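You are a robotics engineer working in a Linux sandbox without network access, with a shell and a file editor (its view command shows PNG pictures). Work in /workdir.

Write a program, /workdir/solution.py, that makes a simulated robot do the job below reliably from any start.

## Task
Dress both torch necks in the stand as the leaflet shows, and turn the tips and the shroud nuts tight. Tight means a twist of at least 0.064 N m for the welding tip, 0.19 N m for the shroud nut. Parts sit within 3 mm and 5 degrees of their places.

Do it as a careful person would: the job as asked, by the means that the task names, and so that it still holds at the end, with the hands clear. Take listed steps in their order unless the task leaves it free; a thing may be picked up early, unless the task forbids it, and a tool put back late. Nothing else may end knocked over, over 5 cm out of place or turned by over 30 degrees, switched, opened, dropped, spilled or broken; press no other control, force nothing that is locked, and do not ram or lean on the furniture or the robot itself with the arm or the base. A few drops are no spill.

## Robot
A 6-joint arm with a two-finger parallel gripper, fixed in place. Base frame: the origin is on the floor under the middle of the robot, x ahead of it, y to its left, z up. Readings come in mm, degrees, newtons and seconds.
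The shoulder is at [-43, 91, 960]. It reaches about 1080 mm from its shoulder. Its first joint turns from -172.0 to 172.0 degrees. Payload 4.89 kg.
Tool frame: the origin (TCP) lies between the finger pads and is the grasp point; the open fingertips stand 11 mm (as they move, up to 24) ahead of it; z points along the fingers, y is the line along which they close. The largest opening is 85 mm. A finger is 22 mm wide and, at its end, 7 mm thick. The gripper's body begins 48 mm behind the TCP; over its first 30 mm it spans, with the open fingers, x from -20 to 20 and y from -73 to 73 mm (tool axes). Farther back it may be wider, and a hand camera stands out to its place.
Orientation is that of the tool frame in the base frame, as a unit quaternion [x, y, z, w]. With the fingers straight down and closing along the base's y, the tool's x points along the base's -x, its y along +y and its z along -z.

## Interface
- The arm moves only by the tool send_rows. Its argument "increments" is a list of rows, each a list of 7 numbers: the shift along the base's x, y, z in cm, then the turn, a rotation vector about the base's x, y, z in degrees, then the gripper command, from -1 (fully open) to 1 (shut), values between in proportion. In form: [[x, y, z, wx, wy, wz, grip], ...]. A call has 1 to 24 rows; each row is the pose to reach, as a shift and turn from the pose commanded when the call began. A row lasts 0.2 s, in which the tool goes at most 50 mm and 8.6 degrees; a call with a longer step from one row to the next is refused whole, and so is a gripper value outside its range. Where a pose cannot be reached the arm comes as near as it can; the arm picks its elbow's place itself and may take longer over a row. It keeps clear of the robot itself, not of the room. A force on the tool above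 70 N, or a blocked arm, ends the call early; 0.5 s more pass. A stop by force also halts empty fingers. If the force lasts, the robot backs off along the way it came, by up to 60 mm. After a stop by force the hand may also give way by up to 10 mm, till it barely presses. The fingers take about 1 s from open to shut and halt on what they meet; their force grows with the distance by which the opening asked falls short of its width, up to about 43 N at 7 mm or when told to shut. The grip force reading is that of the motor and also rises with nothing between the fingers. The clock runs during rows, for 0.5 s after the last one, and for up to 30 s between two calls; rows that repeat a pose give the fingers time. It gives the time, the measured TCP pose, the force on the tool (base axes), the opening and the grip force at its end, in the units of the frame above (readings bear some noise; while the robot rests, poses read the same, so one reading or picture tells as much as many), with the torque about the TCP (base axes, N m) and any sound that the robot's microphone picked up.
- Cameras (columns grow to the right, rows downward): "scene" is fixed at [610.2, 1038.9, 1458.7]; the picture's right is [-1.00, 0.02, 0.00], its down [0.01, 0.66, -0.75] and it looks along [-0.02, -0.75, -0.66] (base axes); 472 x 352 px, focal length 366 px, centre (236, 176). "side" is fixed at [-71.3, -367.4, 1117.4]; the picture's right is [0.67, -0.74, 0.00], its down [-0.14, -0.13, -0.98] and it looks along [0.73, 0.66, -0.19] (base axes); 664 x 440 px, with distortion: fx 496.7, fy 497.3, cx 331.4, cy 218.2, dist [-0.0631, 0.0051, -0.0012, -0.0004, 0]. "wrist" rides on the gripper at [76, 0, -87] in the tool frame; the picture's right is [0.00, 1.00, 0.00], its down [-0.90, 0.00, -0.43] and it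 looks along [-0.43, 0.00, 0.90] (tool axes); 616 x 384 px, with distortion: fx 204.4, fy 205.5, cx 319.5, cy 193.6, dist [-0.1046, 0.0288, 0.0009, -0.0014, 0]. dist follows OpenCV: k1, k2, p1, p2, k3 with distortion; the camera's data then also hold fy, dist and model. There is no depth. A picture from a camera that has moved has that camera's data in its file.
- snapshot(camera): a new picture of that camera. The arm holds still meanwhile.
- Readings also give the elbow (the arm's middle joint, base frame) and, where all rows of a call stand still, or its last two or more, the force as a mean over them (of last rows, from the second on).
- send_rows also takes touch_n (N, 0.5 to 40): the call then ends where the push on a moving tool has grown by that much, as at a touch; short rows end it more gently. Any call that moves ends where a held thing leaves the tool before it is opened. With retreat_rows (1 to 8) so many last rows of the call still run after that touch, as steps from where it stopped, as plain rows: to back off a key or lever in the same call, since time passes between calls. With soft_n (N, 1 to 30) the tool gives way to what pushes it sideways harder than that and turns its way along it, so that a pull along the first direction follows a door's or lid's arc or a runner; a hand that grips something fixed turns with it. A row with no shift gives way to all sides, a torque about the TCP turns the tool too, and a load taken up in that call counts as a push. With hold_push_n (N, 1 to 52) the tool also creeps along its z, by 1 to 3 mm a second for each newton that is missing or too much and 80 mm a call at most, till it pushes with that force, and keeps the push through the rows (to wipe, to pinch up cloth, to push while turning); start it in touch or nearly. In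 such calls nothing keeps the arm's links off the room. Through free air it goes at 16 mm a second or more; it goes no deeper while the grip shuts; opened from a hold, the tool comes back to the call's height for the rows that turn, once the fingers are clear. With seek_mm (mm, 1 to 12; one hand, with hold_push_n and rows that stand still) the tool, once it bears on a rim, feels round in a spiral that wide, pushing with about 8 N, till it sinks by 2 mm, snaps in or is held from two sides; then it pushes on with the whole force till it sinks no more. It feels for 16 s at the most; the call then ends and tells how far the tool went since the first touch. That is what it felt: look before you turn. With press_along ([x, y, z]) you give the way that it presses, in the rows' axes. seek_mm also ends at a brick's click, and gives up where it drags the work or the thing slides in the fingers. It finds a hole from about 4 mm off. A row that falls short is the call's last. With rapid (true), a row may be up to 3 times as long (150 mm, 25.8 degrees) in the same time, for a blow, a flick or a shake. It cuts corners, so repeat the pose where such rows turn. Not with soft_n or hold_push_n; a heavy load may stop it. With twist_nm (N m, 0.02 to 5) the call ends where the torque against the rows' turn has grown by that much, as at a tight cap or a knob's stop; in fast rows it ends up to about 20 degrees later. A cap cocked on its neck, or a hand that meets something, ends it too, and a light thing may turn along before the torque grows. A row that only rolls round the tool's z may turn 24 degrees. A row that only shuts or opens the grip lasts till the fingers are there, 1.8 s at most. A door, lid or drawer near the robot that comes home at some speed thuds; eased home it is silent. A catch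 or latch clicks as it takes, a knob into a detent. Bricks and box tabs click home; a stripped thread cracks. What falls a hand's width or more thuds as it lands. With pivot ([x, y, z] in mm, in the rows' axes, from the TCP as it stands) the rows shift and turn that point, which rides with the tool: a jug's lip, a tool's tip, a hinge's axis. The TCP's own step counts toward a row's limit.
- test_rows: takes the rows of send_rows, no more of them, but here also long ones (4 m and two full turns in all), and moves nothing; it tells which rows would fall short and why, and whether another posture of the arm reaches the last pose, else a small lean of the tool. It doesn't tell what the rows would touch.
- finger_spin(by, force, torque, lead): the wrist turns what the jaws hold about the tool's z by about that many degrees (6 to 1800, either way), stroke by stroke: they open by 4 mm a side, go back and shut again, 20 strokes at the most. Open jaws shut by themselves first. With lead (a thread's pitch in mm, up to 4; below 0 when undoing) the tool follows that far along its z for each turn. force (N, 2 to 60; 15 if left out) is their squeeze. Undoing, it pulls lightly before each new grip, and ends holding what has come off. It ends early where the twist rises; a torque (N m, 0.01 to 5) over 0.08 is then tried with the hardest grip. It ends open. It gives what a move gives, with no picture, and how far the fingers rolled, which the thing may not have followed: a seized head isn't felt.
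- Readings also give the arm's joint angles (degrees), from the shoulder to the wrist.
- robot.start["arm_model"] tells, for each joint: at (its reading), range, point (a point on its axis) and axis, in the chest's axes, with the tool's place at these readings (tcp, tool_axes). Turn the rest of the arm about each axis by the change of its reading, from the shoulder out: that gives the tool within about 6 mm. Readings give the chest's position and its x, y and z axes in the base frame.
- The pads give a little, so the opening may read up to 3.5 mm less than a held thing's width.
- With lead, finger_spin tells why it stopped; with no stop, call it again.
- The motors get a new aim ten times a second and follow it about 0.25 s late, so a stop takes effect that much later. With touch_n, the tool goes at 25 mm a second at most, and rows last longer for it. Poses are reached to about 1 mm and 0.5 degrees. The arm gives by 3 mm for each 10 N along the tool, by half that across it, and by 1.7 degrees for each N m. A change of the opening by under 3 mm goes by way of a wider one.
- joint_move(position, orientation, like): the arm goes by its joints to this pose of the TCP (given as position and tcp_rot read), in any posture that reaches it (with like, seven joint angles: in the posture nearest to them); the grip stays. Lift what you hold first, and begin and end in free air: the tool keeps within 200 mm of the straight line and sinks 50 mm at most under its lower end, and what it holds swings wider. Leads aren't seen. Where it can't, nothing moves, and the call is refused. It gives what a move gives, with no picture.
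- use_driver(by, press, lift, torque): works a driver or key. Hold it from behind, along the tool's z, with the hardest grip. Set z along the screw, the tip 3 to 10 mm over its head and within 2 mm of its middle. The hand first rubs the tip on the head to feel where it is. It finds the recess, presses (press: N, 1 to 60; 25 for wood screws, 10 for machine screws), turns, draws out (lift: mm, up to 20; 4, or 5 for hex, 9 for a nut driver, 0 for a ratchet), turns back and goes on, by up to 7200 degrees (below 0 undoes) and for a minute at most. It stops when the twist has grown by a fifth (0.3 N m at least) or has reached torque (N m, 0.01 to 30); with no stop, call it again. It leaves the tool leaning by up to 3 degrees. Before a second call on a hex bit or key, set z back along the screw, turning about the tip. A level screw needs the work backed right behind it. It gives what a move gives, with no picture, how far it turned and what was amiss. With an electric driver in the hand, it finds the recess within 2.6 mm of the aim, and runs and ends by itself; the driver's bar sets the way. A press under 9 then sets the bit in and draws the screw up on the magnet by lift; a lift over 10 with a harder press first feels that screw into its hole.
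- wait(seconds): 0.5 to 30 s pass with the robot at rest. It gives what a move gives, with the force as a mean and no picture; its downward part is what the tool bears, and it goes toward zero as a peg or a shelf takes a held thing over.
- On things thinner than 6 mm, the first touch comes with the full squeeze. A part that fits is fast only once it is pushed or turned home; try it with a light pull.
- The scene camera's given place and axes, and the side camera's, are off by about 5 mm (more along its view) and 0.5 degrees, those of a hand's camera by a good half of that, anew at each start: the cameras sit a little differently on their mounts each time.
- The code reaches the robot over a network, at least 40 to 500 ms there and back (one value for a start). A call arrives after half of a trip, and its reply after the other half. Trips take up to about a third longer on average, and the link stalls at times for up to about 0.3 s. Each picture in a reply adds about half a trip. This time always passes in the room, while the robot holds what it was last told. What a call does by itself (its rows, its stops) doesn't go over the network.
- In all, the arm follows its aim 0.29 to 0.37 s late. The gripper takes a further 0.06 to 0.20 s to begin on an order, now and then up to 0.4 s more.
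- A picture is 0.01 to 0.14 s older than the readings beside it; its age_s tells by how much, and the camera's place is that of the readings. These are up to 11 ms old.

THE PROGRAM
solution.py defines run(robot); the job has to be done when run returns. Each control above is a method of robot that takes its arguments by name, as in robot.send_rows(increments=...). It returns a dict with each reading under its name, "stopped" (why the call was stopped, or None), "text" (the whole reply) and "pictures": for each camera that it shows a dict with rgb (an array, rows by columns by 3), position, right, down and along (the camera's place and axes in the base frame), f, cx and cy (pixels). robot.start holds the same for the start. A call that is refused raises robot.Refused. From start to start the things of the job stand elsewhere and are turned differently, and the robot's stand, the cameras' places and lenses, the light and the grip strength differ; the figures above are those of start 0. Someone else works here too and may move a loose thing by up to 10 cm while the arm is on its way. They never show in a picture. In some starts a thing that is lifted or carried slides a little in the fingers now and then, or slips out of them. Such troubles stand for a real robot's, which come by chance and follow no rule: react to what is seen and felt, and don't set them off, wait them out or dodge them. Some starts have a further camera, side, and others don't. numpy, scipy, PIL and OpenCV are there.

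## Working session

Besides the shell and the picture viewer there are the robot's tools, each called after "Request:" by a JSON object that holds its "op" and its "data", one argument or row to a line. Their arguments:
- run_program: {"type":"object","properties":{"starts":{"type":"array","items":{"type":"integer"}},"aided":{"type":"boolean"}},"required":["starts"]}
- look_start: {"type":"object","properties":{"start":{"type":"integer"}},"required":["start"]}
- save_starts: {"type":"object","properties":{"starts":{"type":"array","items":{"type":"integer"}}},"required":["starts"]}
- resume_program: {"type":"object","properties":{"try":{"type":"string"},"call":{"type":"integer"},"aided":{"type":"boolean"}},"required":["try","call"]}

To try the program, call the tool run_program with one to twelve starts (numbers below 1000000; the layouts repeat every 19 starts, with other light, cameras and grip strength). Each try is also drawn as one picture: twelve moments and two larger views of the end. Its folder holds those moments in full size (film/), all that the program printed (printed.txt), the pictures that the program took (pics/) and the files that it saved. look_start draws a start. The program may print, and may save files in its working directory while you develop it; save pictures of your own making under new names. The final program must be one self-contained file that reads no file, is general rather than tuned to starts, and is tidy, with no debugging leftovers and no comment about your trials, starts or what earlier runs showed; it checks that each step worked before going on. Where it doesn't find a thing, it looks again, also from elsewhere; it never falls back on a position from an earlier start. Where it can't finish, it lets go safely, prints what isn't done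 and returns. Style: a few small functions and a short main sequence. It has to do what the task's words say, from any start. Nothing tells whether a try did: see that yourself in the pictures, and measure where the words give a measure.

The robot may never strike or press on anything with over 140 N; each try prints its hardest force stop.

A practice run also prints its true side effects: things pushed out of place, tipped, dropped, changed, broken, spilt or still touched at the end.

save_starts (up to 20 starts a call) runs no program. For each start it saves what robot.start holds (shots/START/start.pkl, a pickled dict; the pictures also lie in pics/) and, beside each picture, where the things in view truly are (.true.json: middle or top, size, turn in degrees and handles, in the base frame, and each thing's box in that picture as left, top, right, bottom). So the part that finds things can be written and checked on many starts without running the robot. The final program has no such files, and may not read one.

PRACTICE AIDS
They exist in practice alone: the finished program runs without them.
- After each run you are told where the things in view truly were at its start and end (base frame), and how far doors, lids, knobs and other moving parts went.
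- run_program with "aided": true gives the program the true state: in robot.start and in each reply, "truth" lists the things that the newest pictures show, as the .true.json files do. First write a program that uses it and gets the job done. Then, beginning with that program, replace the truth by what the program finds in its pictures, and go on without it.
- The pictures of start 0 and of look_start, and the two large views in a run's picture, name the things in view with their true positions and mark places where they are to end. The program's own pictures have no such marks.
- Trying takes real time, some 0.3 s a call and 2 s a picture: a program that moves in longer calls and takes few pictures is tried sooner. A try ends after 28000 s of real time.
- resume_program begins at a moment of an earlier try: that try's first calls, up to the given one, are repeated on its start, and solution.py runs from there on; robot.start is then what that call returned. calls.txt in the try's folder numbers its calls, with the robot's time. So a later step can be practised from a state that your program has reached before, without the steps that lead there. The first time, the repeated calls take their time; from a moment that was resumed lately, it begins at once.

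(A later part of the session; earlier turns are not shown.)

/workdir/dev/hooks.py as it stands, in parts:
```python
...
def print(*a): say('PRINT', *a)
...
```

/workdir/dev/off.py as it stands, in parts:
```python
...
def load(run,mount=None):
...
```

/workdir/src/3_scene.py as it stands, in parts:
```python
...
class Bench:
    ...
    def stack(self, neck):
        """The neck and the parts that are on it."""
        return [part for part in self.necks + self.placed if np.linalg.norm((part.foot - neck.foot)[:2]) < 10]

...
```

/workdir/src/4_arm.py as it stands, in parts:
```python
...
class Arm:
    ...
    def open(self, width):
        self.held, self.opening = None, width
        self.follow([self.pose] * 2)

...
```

```bash
cd /workdir && ls shots/ shots/15 shots/15/pics; python3 -c "
import json
d=json.load(open('shots/15/pics/000_scene.true.json'))
print(d if not isinstance(d,list) else [ (t['name'],t.get('centre'),t.get('size'),t.get('turn')) for t in d][:6])
" | cut -c1-1500; cat dev/off.py; cat dev/t28.py; cat dev/t27.py; grep -h "survey:" runs/024*/log.txt | cut -c1-300
```

```text
shots/:
0
1
10
11
12
13
14
15
16
17
18
2
3
4
5
6
7
8
9

shots/15:
pics
start.pkl

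shots/15/pics:
000_scene.json
000_scene.png
000_scene.true.json
000_side.json
000_side.png
000_side.true.json
000_wrist.json
000_wrist.png
000_wrist.true.json
{'time_s': 0.0, 'things': [{'name': 'neck liner', 'centre': [759.0, 58.0, 772.0], 'size': [8.0, 8.0, 56.0], 'yaw': -74.0, 'tilt': 0, 'foot_top_z': [744.0, 800.0]}, {'name': 'insulator ring', 'centre': [803.0, 419.0, 747.0], 'size': [22.0, 22.0, 14.0], 'yaw': 28.0, 'tilt': 0, 'foot_top_z': [740.0, 754.0], 'box': [177, 223, 186, 233]}, {'name': 'gas diffuser', 'centre': [674.0, 460.0, 750.0], 'size': [22.0, 22.0, 20.0], 'yaw': 165.0, 'tilt': 0, 'foot_top_z': [740.0, 760.0], 'box': [197, 264, 207, 276]}, {'name': 'spatter guard', 'centre': [804.0, 629.0, 747.0], 'size': [22.0, 22.0, 14.0], 'yaw': 141.0, 'tilt': 0, 'foot_top_z': [740.0, 754.0], 'box': [106, 274, 116, 285]}, {'name': 'gas shroud', 'centre': [576.0, 265.0, 776.0], 'size': [32.0, 32.0, 73.0], 'yaw': -15.0, 'tilt': 0, 'foot_top_z': [740.0, 813.0], 'box': [281, 229, 296, 255]}, {'name': 'neck liner', 'centre': [772.0, 15.0, 772.0], 'size': [8.0, 8.0, 56.0], 'yaw': -74.0, 'tilt': 0, 'foot_top_z': [744.0, 800.0]}, {'name': 'insulator ring', 'centre': [624.0, 482.0, 747.0], 'size': [22.0, 22.0, 14.0], 'yaw': 139.0, 'tilt': 0, 'foot_top_z': [740.0, 754.0], 'box': [204, 285, 214, 296]}, {'name': 'gas diffuser', 'centre': [576.0, 363.0, 750.0], 'size': [22.0, 22.0, 20.0], 'yaw': 2.0, 'tilt': 0, 'foot_top_z': [740.0, 760.0], 'box': [256, 266, 265, 278]}, {'name': 'spatter guard', 'centre': [831.0, 271.0, 747.0], 'size': [22.0, 22.0, 14.0], 'yaw': 130.0, 'tilt': 0, 'foot_top_z': [740.0, 754.0], 'box': [213, 186, 221, 195]}, {
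"offline harness"
import glob,json,sys,os,numpy as np,cv2
src=''.join(open(f).read() for f in sorted(glob.glob('/workdir/src/[1-9]_*.py')))
exec(compile(src,'src','exec'))
np.set_printoptions(suppress=True,linewidth=170,precision=2)
CAM=np.array([[0,1,0],[-0.9,0,-0.43],[-0.43,0,0.9]]); CAM=Rot.from_matrix(CAM).as_matrix()
def lv(path,width=85,mount=np.zeros(6)):
    path=path.replace('.png',''); c=json.load(open(path+'.json')); c['rgb']=cv2.imread(path+'.png')[...,::-1].copy()
    A=np.array([c['right'],c['down'],c['along']]); R=Rot.from_matrix(A.T@CAM); p=np.array(c['position'])-R.apply([76,0,-87])
    v=View(c,Pose(p,R),width,np.array(mount,float)); v.p,v.R,v.raw,v.name=p,R,c['rgb'],os.path.basename(path); return v
def crop(v,parts,half=40,s=4,at=None,col=(0,255,0)):
    c=np.round(v.project(parts[0].middle if at is None else at)).astype(int)
    M=np.array([[s,0,-(c[0]-half)*s],[0,s,-(c[1]-half)*s]],float)
    im=cv2.warpAffine(v.raw,M,(2*half*s,2*half*s),flags=cv2.INTER_CUBIC)
    for p in parts:
        for uv in v.project(p.outline(v.eye,2.0)[0]):
            cv2.circle(im,tuple(np.round((uv*s+M[:,2])*4).astype(int).tolist()),2,col,-1,cv2.LINE_AA,2)
    cv2.putText(im,v.name[:3],(3,14),0,0.5,(255,255,0),1)
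    return im
def sheet(ims,cols,out='/tmp/a.png'):
    ims=list(ims)
    while len(ims)%cols: ims.append(np.zeros_like(ims[0]))
    cv2.imwrite(out,np.vstack([np.hstack(ims[i:i+cols]) for i in range(0,len(ims),cols)])[...,::-1])
import pickle
K={k.name:k for k in STEPS}
def load(run,mount=None):
    f=open(f'/workdir/runs/{run}/views.pk','rb'); D=[]
    while True:
        try: D.append(pickle.load(f))
        except Exception: break
    V=[]
    for i,d in enumerate(D):
        c=dict(d['pic']); c['rgb']=cv2.imdecode(np.frombuffer(c['rgb'],np.uint8),1)[...,::-1].copy()
        v=View(c,Pose(d['p'],Rot.from_quat(d['q'])),d['w'],D[-1]['mount'] if mount is None else mount); v.raw,v.name,v.d=c['rgb'],'%03d'%i,d; v.tag='/'.join(d['tag'][:-1]); V.append(v)
    return V

def mk(d):
    c=dict(d['pic']); c['rgb']=cv2.imdecode(np.frombuffer(c['rgb'],np.uint8),1)[...,::-1].copy()
    v=View(c,Pose(d['p'],Rot.from_quat(d['q'])),d['w'],d['mount']); v.raw,v.name,v.d=c['rgb'],d.get('run','')[-2:],d; return v
def tru(d,name,near):
    T=[t for t in d['truth'] or [] if t['name']==name]
    return min(T,key=lambda t:np.linalg.norm(near-t['centre'])) if T else None
"offline look_again: t28.py RUN t0 kind"
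exec(open('/workdir/dev/off.py').read())
import re,time
def bench_of(run,V):
    L=open(f'/workdir/runs/{run}/log.txt').read(); b=Bench(); b.find_grey(V[:7]); f=lambda s:np.array(s.replace(',',' ').split(),float)
    m=re.search(r'necks True \[(.*?)\] \[(.*?)\]',L); b.necks=[Part(NECK,f(m[1])),Part(NECK,f(m[2]))]; b.height=b.necks[0].foot[2]-136
    a=[f(x) for x in re.findall(r'array\(\[(.*?)\]\)',re.search('survey.*',L)[0])]; b.holder=(a[0],unit(a[1])); b.leaflet=(a[2],unit(a[3]))
    b.find_top(V[:7],np.array([60,0,960.])); return b
if __name__=='__main__':
  for spec in sys.argv[1:]:
    run,t0,kind=spec.split(','); t0=float(t0); kind=eval(kind); V=None; V=load(run); b=bench_of(run,V)
    vs=[v for v in V if v.d['t']>t0 and v.d['tag']==['look_again','look']][:3]
    T=[(t['centre'],t['tilt']) for v in vs[:1] for t in v.d['truth'] if t['name']==kind.name]
    t=time.time(); r=b.search(kind,b.past_necks(vs),True); print(run,T,'%.0fs'%(time.time()-t),[(round(float(s),2),p.middle.round().tolist(),round(float(p.axis[2]),1)) for s,p in r[:5]])
    iv=[v for v in V if v.d['t']>t0 and 'inspect' in v.d['tag']][:3]
    g=[p for s,p in r if s>0.1 and np.linalg.norm((p.middle-iv[0].pose.position)[:2])<40] if iv else []
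    if g:
        views_round=lambda *a:iv; b.add=lambda p:print('   inspect',p.middle.round(1),p.axis.round(2),belief(iv,p,b.grey),match(iv,p)); LIKELY=-1; inspect(None,b,g[0])
exec(open('/workdir/dev/off.py').read())
import time
class R: start=pickle.load(open('/workdir/shots/2/start.pkl','rb'))
arm=Arm(R); b=Bench(); b.height=740.2
b.necks=[Part(NECK,[670.03,410.33,876.23]),Part(NECK,[670.09,290.27,876.23])]
b.holder=(np.array([715.06,116.3,740.23]),unit([0.03,-1,0])); b.leaflet=(np.array([871.06,290.3,740.23]),np.array([0,-1.,0]))
def lying(k,xy,ang): 
    return max([w for w in b.resting(k,np.array(xy,float),True)+[w.moved(0,turn(UP,180)) for w in b.resting(k,np.array(xy,float),True)]],key=lambda w:w.axis@heading(ang))
def goals_for(part):
    place=b.open_place(part); goals=b.resting(part.kind,place,fallen=part.axis[2]<0.7)
    if part.axis[2]<0.7:
        goals += [goal.moved(0, turn(UP, 180)) for goal in goals if part.symmetric]
        goals = [goal for goal in goals if goal.axis[:2] @ unit(arm.base[:2] - place) > 0.5]
    return goals
cases=[('liner by block',lying(LINER,(703,294),97))]
for k in STEPS:
    r=Part(k,UP).radius
    cases+= [(k.name+' leaflet',lying(k,(871-r*0.5,300),90)),(k.name+' block',lying(k,(695+r,290),90)),(k.name+' between',lying(k,(670,350),0)),(k.name+' between2',lying(k,(670,316+r),0)),(k.name+' plate',lying(k,(623-r,350),90)),(k.name+' holder',lying(k,(737+r,116),90))]
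    if k not in (LINER,TIP): cases+=[(k.name+' up between',Part(k,[670,340,752.2])),(k.name+' up leaflet',Part(k,[871-r,340,740.2])),(k.name+' up holder',Part(k,[739+r,116,740.2]))]
for name,p in [c for c in cases if eval(sys.argv[1])]:
    b.loose=[p]; t=time.time(); n=b.necks[0]
    g=plan(arm,b,p,[Part(p.kind,n.at(p.kind.seat))],b.obstacles(b.stack(n))); how='direct'
    if not g: g=plan(arm,b,p,goals_for(p),b.obstacles([p])); how='layout'
    print('%-28s'%name,how if g else 'NONE', g and (g.held.axis.round(2).tolist(),g.held.kind.width,round(np.degrees(np.arccos(-g.pick.rotation.apply(UP)[2])))),'%.0fs'%(time.time()-t),flush=True)
 112.6 survey: missing [] holder (array([933.74, -33.8 , 740.13]), array([-0.07, -1.  ,  0.  ])) leaflet (array([981.74, 233.2 , 740.13]), array([-0.04, -1.  ,  0.  ]))
 123.6 survey: missing [] holder (array([818.68, 168.88, 740.23]), array([-0.31, -0.95,  0.  ])) leaflet (array([899.68, 384.88, 740.23]), array([-0., -1.,  0.]))
 110.4 survey: missing [] holder (array([818.39, -57.86, 740.03]), array([-0.24, -0.97,  0.  ])) leaflet (array([947.39, 260.14, 740.03]), array([ 0.07, -1.  ,  0.  ]))
 112.0 survey: missing [] holder (array([865.69, -23.16, 740.03]), array([-0.21, -0.98,  0.  ])) leaflet (array([955.69, 294.84, 740.03]), array([-0.03, -1.  ,  0.  ]))
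 124.8 survey: missing [] holder (array([777.44,  -6.46, 740.03]), array([ 0.28, -0.96,  0.  ])) leaflet (array([897.44, 353.54, 740.03]), array([ 0.07, -1.  ,  0.  ]))
 116.7 survey: missing [] holder (array([773.74, -34.74, 740.13]), array([ 0.14, -0.99,  0.  ])) leaflet (array([875.74, 295.26, 740.13]), array([ 0.03, -1.  ,  0.  ]))
 114.1 survey: missing [] holder (array([771.93,  62.71, 740.23]), array([-0.17, -0.98,  0.  ])) leaflet (array([990.93, 290.71, 740.23]), array([-0.1 , -0.99,  0.  ]))
 139.9 survey: missing [] holder (array([815.72, -19.94, 740.13]), array([ 0.28, -0.96,  0.  ])) leaflet (array([899.72, 238.06, 740.13]), array([-0.1 , -0.99,  0.  ]))
```

```bash
cd /workdir && grep -n -B12 -A6 "stopped" runs/024_start53/log.txt | cut -c1-220 | head -80
```

```text
66- 652.7 PRINT Trying again: dev drop.
67- 670.5   on neck False
68- 698.3 search welding tip True [(0.41, [830.0, -156.0, 746.0], -0.0), (0.4, [829.0, -154.0, 746.0], -0.0), (0.39, [817.0, -124.0, 761.0], 1.0), (0.39, [817.0, -124.0, 761.0], 1.0)]
69- 744.7   belief 0.34 welding tip [800.4 216.7 747.3] ax [1.   0.03 0.07] TRUE d=[ 0.4 -1.3  1.3] tilt 90
70- 744.7 add True welding tip [800.4 216.7 747.3] ax [1.   0.03 0.07] TRUE d=[ 0.4 -1.3  1.3] tilt 90
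71- 744.7  plan axis [-0.82  0.   -0.57] w 12 roll 8 132
72- 769.0   belief 0.35 welding tip [801.1 216.8 747.3] ax [1.   0.05 0.07] TRUE d=[ 1.1 -1.2  1.3] tilt 90
73- 769.0  plan axis [-0.82 -0.   -0.57] w 12 roll 9 10
74- 805.2   held [0. 0. 0.] TRUE d=[-0.3 -2.9  0.7] tilt 4
75- 818.5   entered [-1.13 -0.65] F [ 0.06 -1.29  3.48]
76- 818.5   lowered [698.3 347.4 902.5] F [ 0.06 -1.29  3.48]
77- 837.3    spin fingers rolled: 900.0|strokes: 7 [720.0, 360.1, 908.3]
78: 903.7    spin fingers rolled: 521.0|strokes: 6|stopped: the twist at the wrist rose  [720.1, 360.1, 904.3]
79- 956.3    tighten True 2 [0.09, 0.26] w 12.7
80- 960.5 ## welding tip real 1538
81- 960.5  plan axis [ 0.  0. -1.] w 12 roll 32 6
82- 972.3   match 0.44 welding tip [797.9 -72.6 801.4] ax [0. 0. 1.] TRUE d=[ 0.9 -0.6 -0.6] tilt 0
83- 972.3  plan axis [ 0.  0. -1.] w 12 roll 32 36
84- 998.3   held [0. 0. 0.] TRUE d=[ 0.5  0.1 -0.3] tilt 0
85-1002.5   entered [0. 0.] F [-1.96  2.48  3.  ]
86-1002.5   lowered [720.4 240.4 911.5] F [-1.96  2.48  3.  ]
87-1002.5    spin fingers rolled: 900.0|strokes: 6 [720.1, 240.1, 909.4]
88:1062.8    spin fingers rolled: 521.0|strokes: 6|stopped: the twist at the wrist rose  [720.5, 240.1, 905.0]
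89-1131.0    tighten True 15 [0.01, -0.05, -0.01, -0.06, -0.03, -0.17, -0.03, 0.13, 0.24] w 11.9
90-1136.0 ## spatter guard real 1710
91-1136.0  plan axis [ 0.  0. -1.] w 22 roll -55 -33
92-1147.5   belief 0.53 spatter guard [832.3 270.6 747. ] ax [0. 0. 1.] TRUE d=[ 1.3 -0.4  0. ] tilt 0
93-1147.5  plan axis [ 0.  0. -1.] w 22 roll -55 -48
94-1165.3    REPLY insert/travel heard: thud
95-1167.2 DEV DROP spatter guard [736.47 348.85 950.34]
96-1169.1 PRINT Trying again: dev drop.
97-1187.3   on neck False
98-1214.8 search spatter guard True [(0.5, [803.0, 624.0, 751.0], 0.0), (0.5, [803.0, 624.0, 751.0], 0.0), (0.23, [1146.0, 20.0, 751.0], 0.0), (0.23, [1146.0, 20.0, 751.0], 0.0)]
99-1267.2   belief 0.11 spatter guard [721.5 272.2 763.8] ax [ 0.   -1.   -0.02] TRUE d=[-120.5  -66.8    1.8] tilt 180
100:1284.8    REPLY look_again/inspect/travel stops so far: 1, the hardest at 70 N|stopped in row 6: the force on the tool passed its limit at 70 N (the readings are from after the stop); the commanded pose
101:1289.2 PRINT Trying again: the hand was stopped on its way.
102-1289.2    REPLY is_on_neck/travel stops so far: 1, the hardest at 70 N
103-1299.0    REPLY is_on_neck/travel stops so far: 1, the hardest at 70 N
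104-1300.9    REPLY is_on_neck/look stops so far: 1, the hardest at 70 N
105-1302.2   on neck False
106-1302.2    REPLY look_again/travel stops so far: 1, the hardest at 70 N
107-1311.2    REPLY look_again/look stops so far: 1, the hardest at 70 N
```

```bash
cd /workdir && python3 - <<'E'
import json,cv2,numpy as np
ims=[]
for s in (15,0):
    im=cv2.imread(f'shots/{s}/pics/000_scene.png'); ims.append(cv2.resize(im,None,fx=2,fy=2,interpolation=cv2.INTER_CUBIC))
    print(json.load(open(f'shots/{s}/pics/000_scene.json')))
h=min(i.shape[0] for i in ims)
cv2.imwrite('/tmp/a.png',np.hstack([i[:h] for i in ims]))
d=json.load(open('shots/15/pics/000_scene.true.json')); print([ (k, v if k!='things' else '') for k,v in d.items()]); print([t for t in d['things'] if t['name'] not in ('neck liner','insulator ring','gas diffuser','spatter guard','gas shroud','shroud nut','welding tip')])
E
grep -n "70 N" runs/024_start53/moves.txt | head -2 | cut -c1-300
```

```text
{'position': [277.7, 742.9, 1642.4], 'right': [-0.6957, -0.7183, 0.0], 'down': [-0.54, 0.523, -0.6595], 'along': [0.4738, -0.4588, -0.7517], 'f': 412.9, 'cx': 236.0, 'cy': 176.0, 'age_s': 0.123}
{'position': [610.2, 1038.9, 1458.7], 'right': [-0.9998, 0.0208, 0.0], 'down': [0.0137, 0.6566, -0.7541], 'along': [-0.0157, -0.7539, -0.6568], 'f': 366.1, 'cx': 236.0, 'cy': 176.0, 'age_s': 0.139}
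[('time_s', 0.0), ('things', '')]
[{'name': 'tip holder', 'centre': [778.0, -7.0, 764.0], 'size': [180.0, 44.0, 48.0], 'yaw': -74.0, 'tilt': 0, 'foot_top_z': [740.0, 788.0], 'box': [277, 122, 318, 175]}]
397:1289.2 inspect/travel send_rows 20 {} [] [1091.9, 19.3, 876.5] F [-3.1, 0.5, 0.7] M [0.01, -0.1, 0.06] w 85.7 j6 -93.4 stops so far: 1, the hardest at 70 N|stopped in row 6: the force on the tool passed its limit at 70 N (the readings are from after the stop); the commanded pose is now the measu
398:1299.0 is_on_neck/travel send_rows 20 {} [] [795.3, 321.4, 948.6] F [-0.5, 0.0, -0.5] M [-0.05, -0.06, 0.01] w 85.1 j6 -107.4 stops so far: 1, the hardest at 70 N
```

View /tmp/a.png

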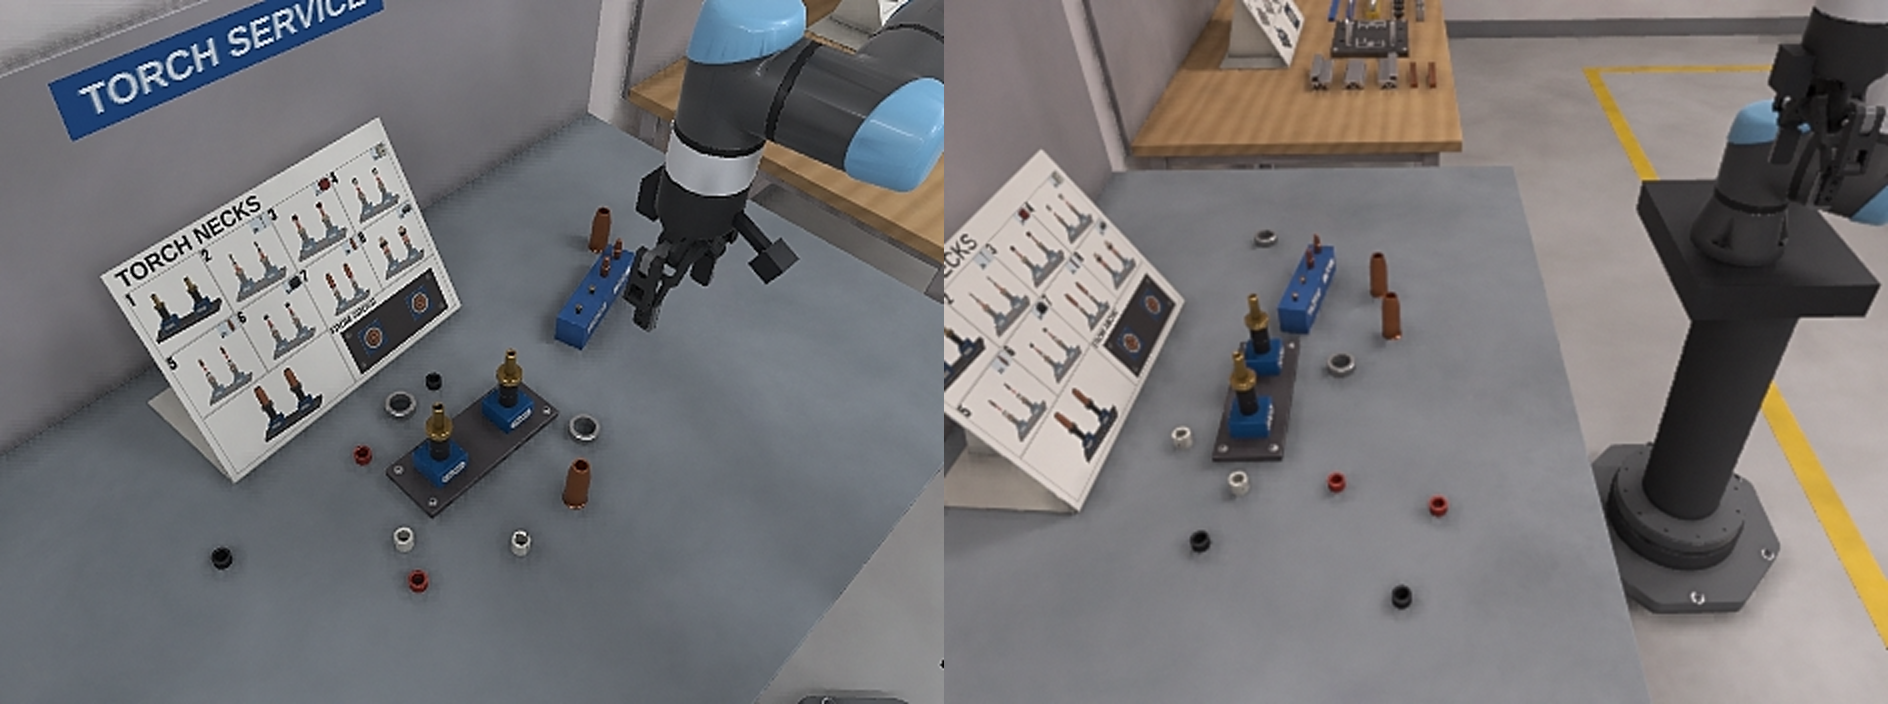

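```bash
cd /workdir && python3 - <<'E'
import json,cv2,numpy as np
ims=[]
for s in range(19):
    c=json.load(open(f'shots/{s}/pics/000_scene.json')); im=cv2.imread(f'shots/{s}/pics/000_scene.png')
    A=np.array([c['right'],c['down'],c['along']])
    xs=np.arange(1400,700,-2.5); ys=np.arange(800,-400,-4.)
    P=np.stack([*np.meshgrid(xs,ys,indexing='ij'),np.full((len(xs),len(ys)),740.)],-1)
    q=(P-c['position'])@A.T; uv=(q[...,:2]/q[...,2:]*c['f']+[c['cx'],c['cy']]).astype(np.float32)
    m=cv2.remap(im,uv,None,cv2.INTER_LINEAR)
    for x in (900,1000,1100,1200,1300):
        r=int((1400-x)/2.5); cv2.line(m,(0,r),(12,r),(0,255,255),1); cv2.line(m,(288,r),(300,r),(0,255,255),1); cv2.putText(m,str(x),(14,r+4),0,0.35,(0,255,255),1)
    cv2.putText(m,str(s),(140,14),0,0.5,(0,0,255),2)
    ims.append(m)
ims.append(0*ims[0])
cv2.imwrite('/tmp/a.png',np.vstack([np.hstack(ims[i:i+5]) for i in range(0,20,5)]))
E
```

```text
(no output)
```

View /tmp/a.png

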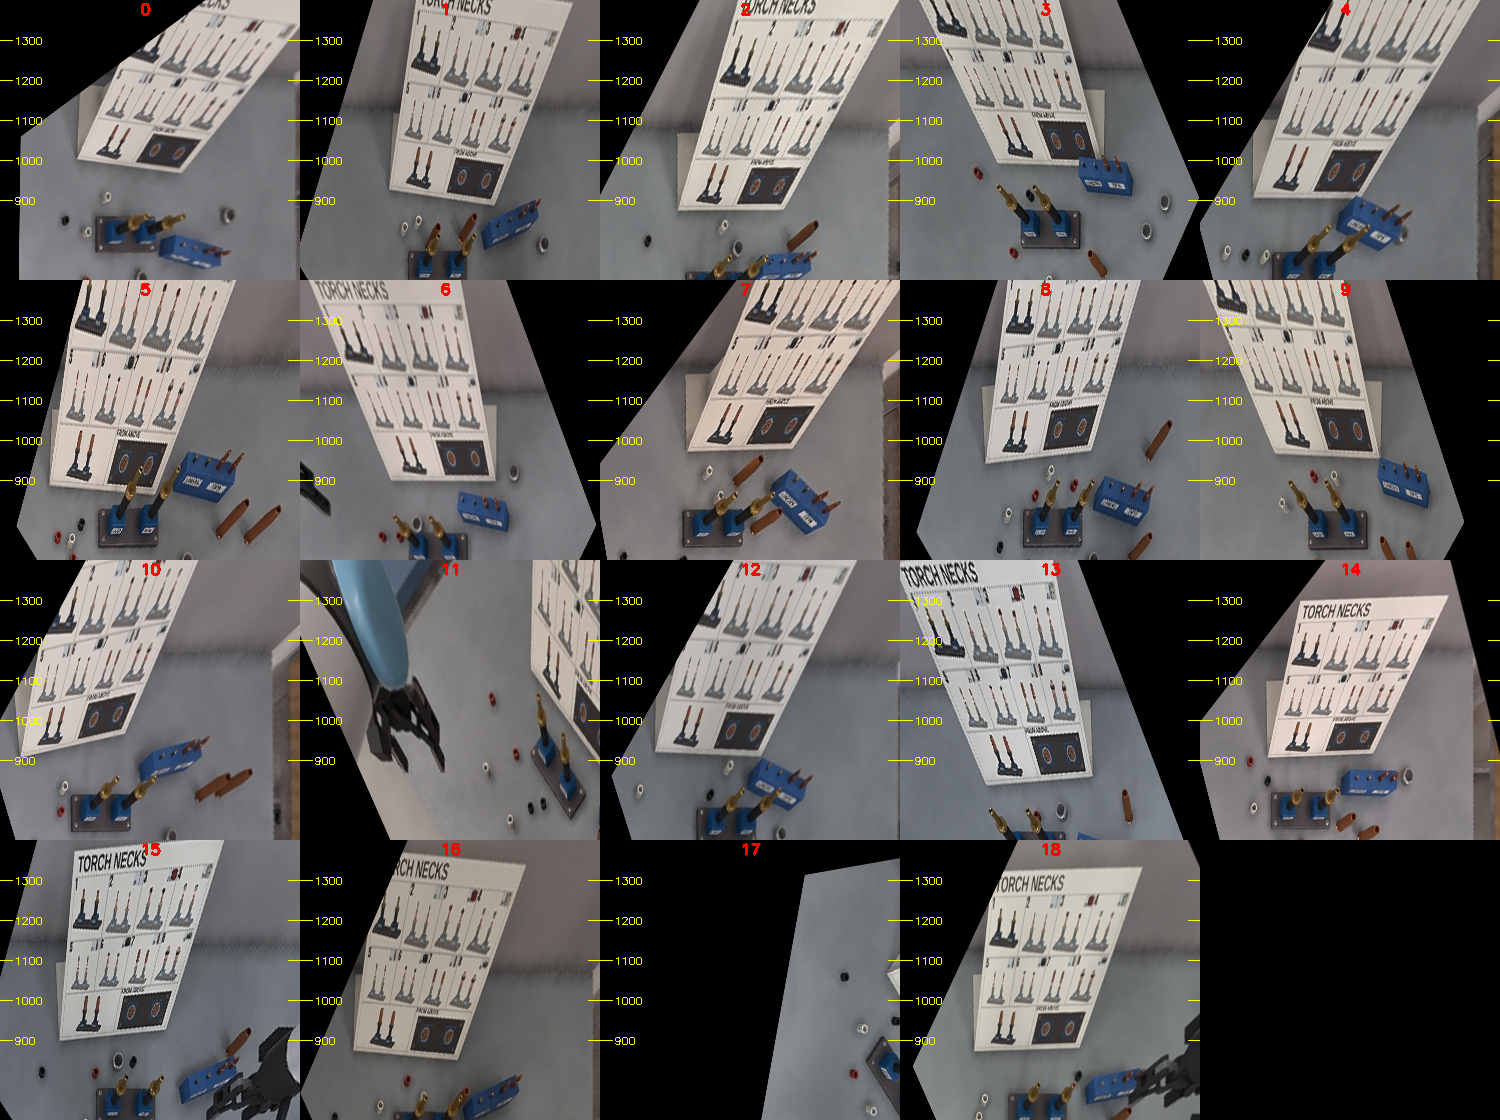

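```bash
cd /workdir && grep -n "doesn't go onto" runs/024_start47/log.txt; T=$(grep "doesn't go onto" runs/024_start47/log.txt | head -1 | awk '{print $1}'); awk -v T=$T '$1>T-62 && $1<T+1' runs/024_start47/moves.txt | grep -E "wait|joint_move" | cut -c1-170 | grep -B1 wait | grep -v '^--'; grep -B8 -A25 "doesn't go onto" runs/024_start47/log.txt | cut -c1-200
```

```text
72: 730.4 PRINT Trying again: the welding tip doesn't go onto the neck.
670.3 insert/enter joint_move 0 {} [770.  311.1 910.6] [769.8, 310.6, 913.9] F [-0.4, -4.5, 6.4] M [-0.05, 0.0, -0.01] w 12.0 j6 -61.4 
671.5 insert/enter wait 0 {'seconds': 0.5} [] [769.7, 310.6, 913.9] F [0.08, -3.13, 7.4] M [-0.05, -0.02, -0.02] w 12.0 j6 -61.4 
674.7 insert/enter joint_move 0 {} [769.3 308.6 910.6] [769.7, 309.3, 913.8] F [-0.1, 3.1, 7.2] M [0.1, 0.02, 0.01] w 12.0 j6 -61.6 
675.9 insert/enter wait 0 {'seconds': 0.5} [] [769.7, 309.3, 913.8] F [0.27, 3.76, 7.12] M [0.09, -0.01, 0.02] w 12.0 j6 -61.6 
679.1 insert/enter joint_move 0 {} [768.7 310.1 910.6] [769.4, 310.0, 913.8] F [2.8, 2.5, 7.7] M [-0.01, -0.07, 0.0] w 12.0 j6 -61.5 
680.3 insert/enter wait 0 {'seconds': 0.5} [] [769.4, 310.0, 913.8] F [2.58, 0.9, 7.1] M [0.03, -0.04, 0.03] w 12.0 j6 -61.4 
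683.5 insert/enter joint_move 0 {} [770.7 309.6 910.6] [770.4, 309.9, 913.9] F [-2.2, 0.7, 7.4] M [0.01, 0.06, 0.0] w 12.0 j6 -61.5 
684.7 insert/enter wait 0 {'seconds': 0.5} [] [770.4, 309.9, 913.9] F [-2.12, 0.01, 7.36] M [0.05, 0.04, -0.01] w 12.0 j6 -61.5 
688.8 insert/enter joint_move 0 {} [770.4 312.3 910.6] [770.4, 311.3, 914.0] F [-1.7, -3.2, 6.0] M [-0.05, 0.04, -0.01] w 12.0 j6 -61.3 
690.0 insert/enter wait 0 {'seconds': 0.5} [] [770.4, 311.3, 914.0] F [-1.94, -4.23, 6.26] M [-0.11, 0.02, -0.01] w 12.0 j6 -61.3 
693.2 insert/enter joint_move 0 {} [769.  307.3 910.6] [769.0, 307.9, 915.6] F [-1.5, -0.6, 9.4] M [-0.02, 0.08, 0.03] w 12.0 j6 -61.6 
694.4 insert/enter wait 0 {'seconds': 0.5} [] [769.1, 307.9, 915.6] F [-1.74, -0.06, 9.48] M [0.0, 0.05, 0.0] w 12.0 j6 -61.6 
697.5 insert/enter joint_move 0 {} [770.7 313.6 910.6] [770.3, 313.4, 915.7] F [-1.3, -0.5, 9.9] M [-0.01, 0.08, -0.02] w 12.0 j6 -61.3 
698.7 insert/enter wait 0 {'seconds': 0.5} [] [770.4, 313.5, 915.7] F [-1.6, -0.37, 10.06] M [0.02, 0.08, 0.01] w 12.0 j6 -61.3 
702.0 insert/enter joint_move 0 {} [768.7 306.1 910.6] [769.1, 306.4, 915.9] F [-1.4, 0.0, 10.5] M [-0.05, 0.11, 0.0] w 12.0 j6 -61.7 
703.2 insert/enter wait 0 {'seconds': 0.5} [] [769.2, 306.4, 915.9] F [-1.75, -0.39, 9.82] M [-0.04, 0.02, 0.02] w 12.0 j6 -61.7 
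 617.5   entered [0. 0.] F [ 0.35  0.33 -0.1 ]
 620.6   lowered [769.5 190.5 883. ] F [3.5 0.5 0.4]
 625.9   on neck True
 625.9 ## welding tip real 934
 625.9  plan axis [ 0.  0. -1.] w 12 roll 61 76
 635.4   match 0.42 welding tip [861.2 -44.5 801.4] ax [0. 0. 1.] TRUE d=[ 0.2  0.5 -0.6] tilt 0
 635.4  plan axis [ 0.  0. -1.] w 12 roll 61 61
 662.3   held [0. 0. 0.] TRUE d=[ 0.5 -0.4  2. ] tilt 0
 730.4 PRINT Trying again: the welding tip doesn't go onto the neck.
 742.9   on neck False
 768.2 search welding tip True [(0.31, [640.0, 40.0, 746.0], 0.0), (0.31, [640.0, 40.0, 746.0], 0.0), (0.29, [632.0, 50.0, 746.0], -0.0), (0.29, [628.0, -43.0, 746.0], -0.0)]
 808.5   belief 0.00 welding tip [655.6  43.5 750.8] ax [-0.98  0.17 -0.1 ] TRUE d=[-205.4   88.5  -51.2] tilt 0
 834.4   belief 0.00 welding tip [644.8 -55.  749.3] ax [-0.99  0.01 -0.15] TRUE d=[-206.2   34.   -52.7] tilt 0
 861.9   belief 0.26 welding tip [860.5 -45.2 802.5] ax [-0.01  0.    1.  ] TRUE d=[-0.5 -0.2  0.5] tilt 0
 884.9   belief 0.07 welding tip [666.6 -72.4 751.5] ax [ 0.03  0.97 -0.26] TRUE d=[-184.4   16.6  -50.5] tilt 0
 942.3 search welding tip True [(0.16, [706.0, 34.0, 746.0], 0.0), (0.14, [664.0, 47.0, 746.0], 0.0), (0.13, [664.0, -2.0, 746.0], 0.0), (0.11, [659.0, -52.0, 761.0], -1.0)]
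 997.0   belief 0.00 welding tip [671.2   4.8 752.5] ax [-0.48 -0.85  0.21] TRUE d=[-189.8   49.8  -49.5] tilt 0
1020.5   belief 0.01 welding tip [673.8  41.  761. ] ax [0.02 0.01 1.  ] TRUE d=[-187.2   86.   -41. ] tilt 0
1043.8   belief 0.10 welding tip [667.6 -59.9 761.6] ax [-0.03 -0.01  1.  ] TRUE d=[-183.4   29.1  -40.4] tilt 0
1096.5 search welding tip True [(0.41, [859.0, -46.0, 801.0], 1.0), (0.36, [897.0, -41.0, 761.0], 1.0), (0.35, [883.0, -91.0, 761.0], 1.0), (0.33, [893.0, -42.0, 761.0], 1.0)]
1150.4   belief 0.00 welding tip [905.4 -54.7 748.8] ax [-0.36 -0.93  0.1 ] TRUE d=[ 44.4  -9.7 -53.2] tilt 0
1177.1   belief 0.04 welding tip [ 872.  -101.1  761.8] ax [0.02 0.04 1.  ] TRUE d=[ 21.  -12.1 -40.2] tilt 0
1203.3   belief 0.00 welding tip [903.2 -55.6 745. ] ax [-0.34 -0.94 -0.04] TRUE d=[ 42.2 -10.6 -57. ] tilt 0
1234.4   belief 0.11 welding tip [696.2  52.7 759.2] ax [ 0.02 -0.1  -0.99] TRUE d=[-164.8   97.7  -42.8] tilt 0
1234.4  plan axis [ 0.  0. -1.] w 12 roll 124 121
1248.8   match 0.43 welding tip [850.6 -88.2 801.4] ax [0. 0. 1.] TRUE d=[-0.4  0.8 -0.6] tilt 0
1248.8  plan axis [ 0.  0. -1.] w 12 roll 124 121
1277.8   held [0. 0. 0.] TRUE d=[ 0.   0.7 -0.3] tilt 0
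1281.9   entered [0. 0.] F [-0.26  2.34  1.97]
1281.9   lowered [769.9 310.2 911.7] F [-0.26  2.34  1.97]
1281.9    spin fingers rolled: 900.0|strokes: 6 [770.5, 309.4, 908.5]
1341.2    spin fingers rolled: 540.0|strokes: 6|stopped: the twist at the wrist rose  [770.3, 310.1, 904.3]
1396.9    tighten True 5 [0.04, 0.13, 0.1, 0.19, 0.3] w 12.4
1401.0 ## welding tip real 2122
```

```bash
cd /workdir && python3 - <<'E'
import glob,re
for d in sorted(glob.glob('runs/02[04]_start*')):
    job=None
    for l in open(d+'/log.txt'):
        if '##' in l: job=l.split('##')[1].split('real')[0].strip()
        if job=='welding tip' and ('entered' in l or 'held' in l): print(d[5:],l.strip()[:110])
E
```

```text
020_start44 430.9   held [0. 0. 0.] TRUE d=[-0.3  0.4  0.6] tilt 0
020_start44 434.5   entered [0. 0.] F [-2.5   0.74  2.58]
020_start44 581.0   held [0. 0. 0.] TRUE d=[-0.  -0.2 -0. ] tilt 0
020_start44 584.5   entered [0. 0.] F [-1.44  1.07  2.96]
020_start50 535.5   held [0. 0. 0.] TRUE d=[ 0.3 -0.   0.2] tilt 0
020_start50 539.1   entered [0. 0.] F [-0.05  0.78  3.02]
020_start50 694.4   held [0. 0. 0.] TRUE d=[ 0.1  0.4 -0.1] tilt 0
020_start50 698.0   entered [0. 0.] F [-1.56  1.04  2.62]
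020_start53 482.6   held [0. 0. 0.] TRUE d=[ 0.3 -0.5  0.5] tilt 0
020_start53 486.9   entered [0. 0.] F [-0.18  0.81  3.06]
020_start53 637.5   held [0. 0. 0.] TRUE d=[0.3 0.2 0.6] tilt 0
020_start53 641.6   entered [0. 0.] F [-1.67  1.7   3.03]
020_start54 483.8   held [0. 0. 0.] TRUE d=[-0.3  0.4  0.9] tilt 0
020_start54 487.9   entered [0. 0.] F [-0.1   1.07  3.19]
020_start54 651.3   held [0. 0. 0.] TRUE d=[-0.8  0.1 -0.5] tilt 0
020_start54 655.6   entered [0. 0.] F [-2.42  1.41  1.66]
020_start55 560.9   held [0. 0. 0.] TRUE d=[-0.5  0.2  0.4] tilt 0
020_start55 564.2   entered [0. 0.] F [-0.06  0.47  2.86]
020_start55 715.6   held [0. 0. 0.] TRUE d=[-0.   1.1  0.3] tilt 0
020_start55 719.0   entered [0. 0.] F [-0.85  1.59  2.75]
020_start56 482.2   held [0. 0. 0.] TRUE d=[-0.1  0.5 -0.3] tilt 0
020_start56 486.2   entered [0. 0.] F [0.44 0.44 1.65]
020_start56 639.7   held [0. 0. 0.] TRUE d=[-1.5  1.1 -0.2] tilt 0
020_start56 643.8   entered [0. 0.] F [-2.5   1.22  1.03]
020_start63 760.8   held [0. 0. 0.] TRUE d=[-0.6  0.1  0.4] tilt 0
020_start63 765.4   entered [0. 0.] F [-0.56  1.45  2.59]
020_start63 918.1   held [0. 0. 0.] TRUE d=[-0.8  0.7  0.1] tilt 0
020_start63 922.7   entered [0. 0.] F [-1.32  1.47  3.  ]
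024_start41 889.4   held [0. 0. 0.] TRUE d=[-0.1  0.   1.6] tilt 0
024_start41 892.8   entered [0. 0.] F [-0.99 -0.08  3.48]
024_start42 1048.2   held [0. 0. 0.] TRUE d=[-1.2  1.2  0.1] tilt 0
024_start42 1052.1   entered [0. 0.] F [-2.34  1.62  2.3 ]
024_start42 1318.0   held [0. 0. 0.] TRUE d=[-2.1 -0.3  2. ] tilt 1
024_start42 1339.1   entered [-0.9  -0.52] F [-3.36  0.45  5.37]
024_start46 915.9   held [0. 0. 0.] TRUE d=[0.4 0.3 0.1] tilt 0
024_start46 919.7   entered [0. 0.] F [-1.89  0.09  1.65]
024_start46 1073.6   held [0. 0. 0.] TRUE d=[0.7 0.2 0.7] tilt 0
024_start46 1077.4   entered [0. 0.] F [-0.63 -1.01  3.25]
024_start47 662.3   held [0. 0. 0.] TRUE d=[ 0.5 -0.4  2. ] tilt 0
024_start47 1277.8   held [0. 0. 0.] TRUE d=[ 0.   0.7 -0.3] tilt 0
024_start47 1281.9   entered [0. 0.] F [-0.26  2.34  1.97]
024_start47 1622.1   held [0. 0. 0.] TRUE d=[ 0.3 -0.3  0.9] tilt 2
024_start47 1626.0   entered [0. 0.] F [-0.22 -0.47  4.37]
024_start53 805.2   held [0. 0. 0.] TRUE d=[-0.3 -2.9  0.7] tilt 4
024_start53 818.5   entered [-1.13 -0.65] F [ 0.06 -1.29  3.48]
024_start53 998.3   held [0. 0. 0.] TRUE d=[ 0.5  0.1 -0.3] tilt 0
024_start53 1002.5   entered [0. 0.] F [-1.96  2.48  3.  ]
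```

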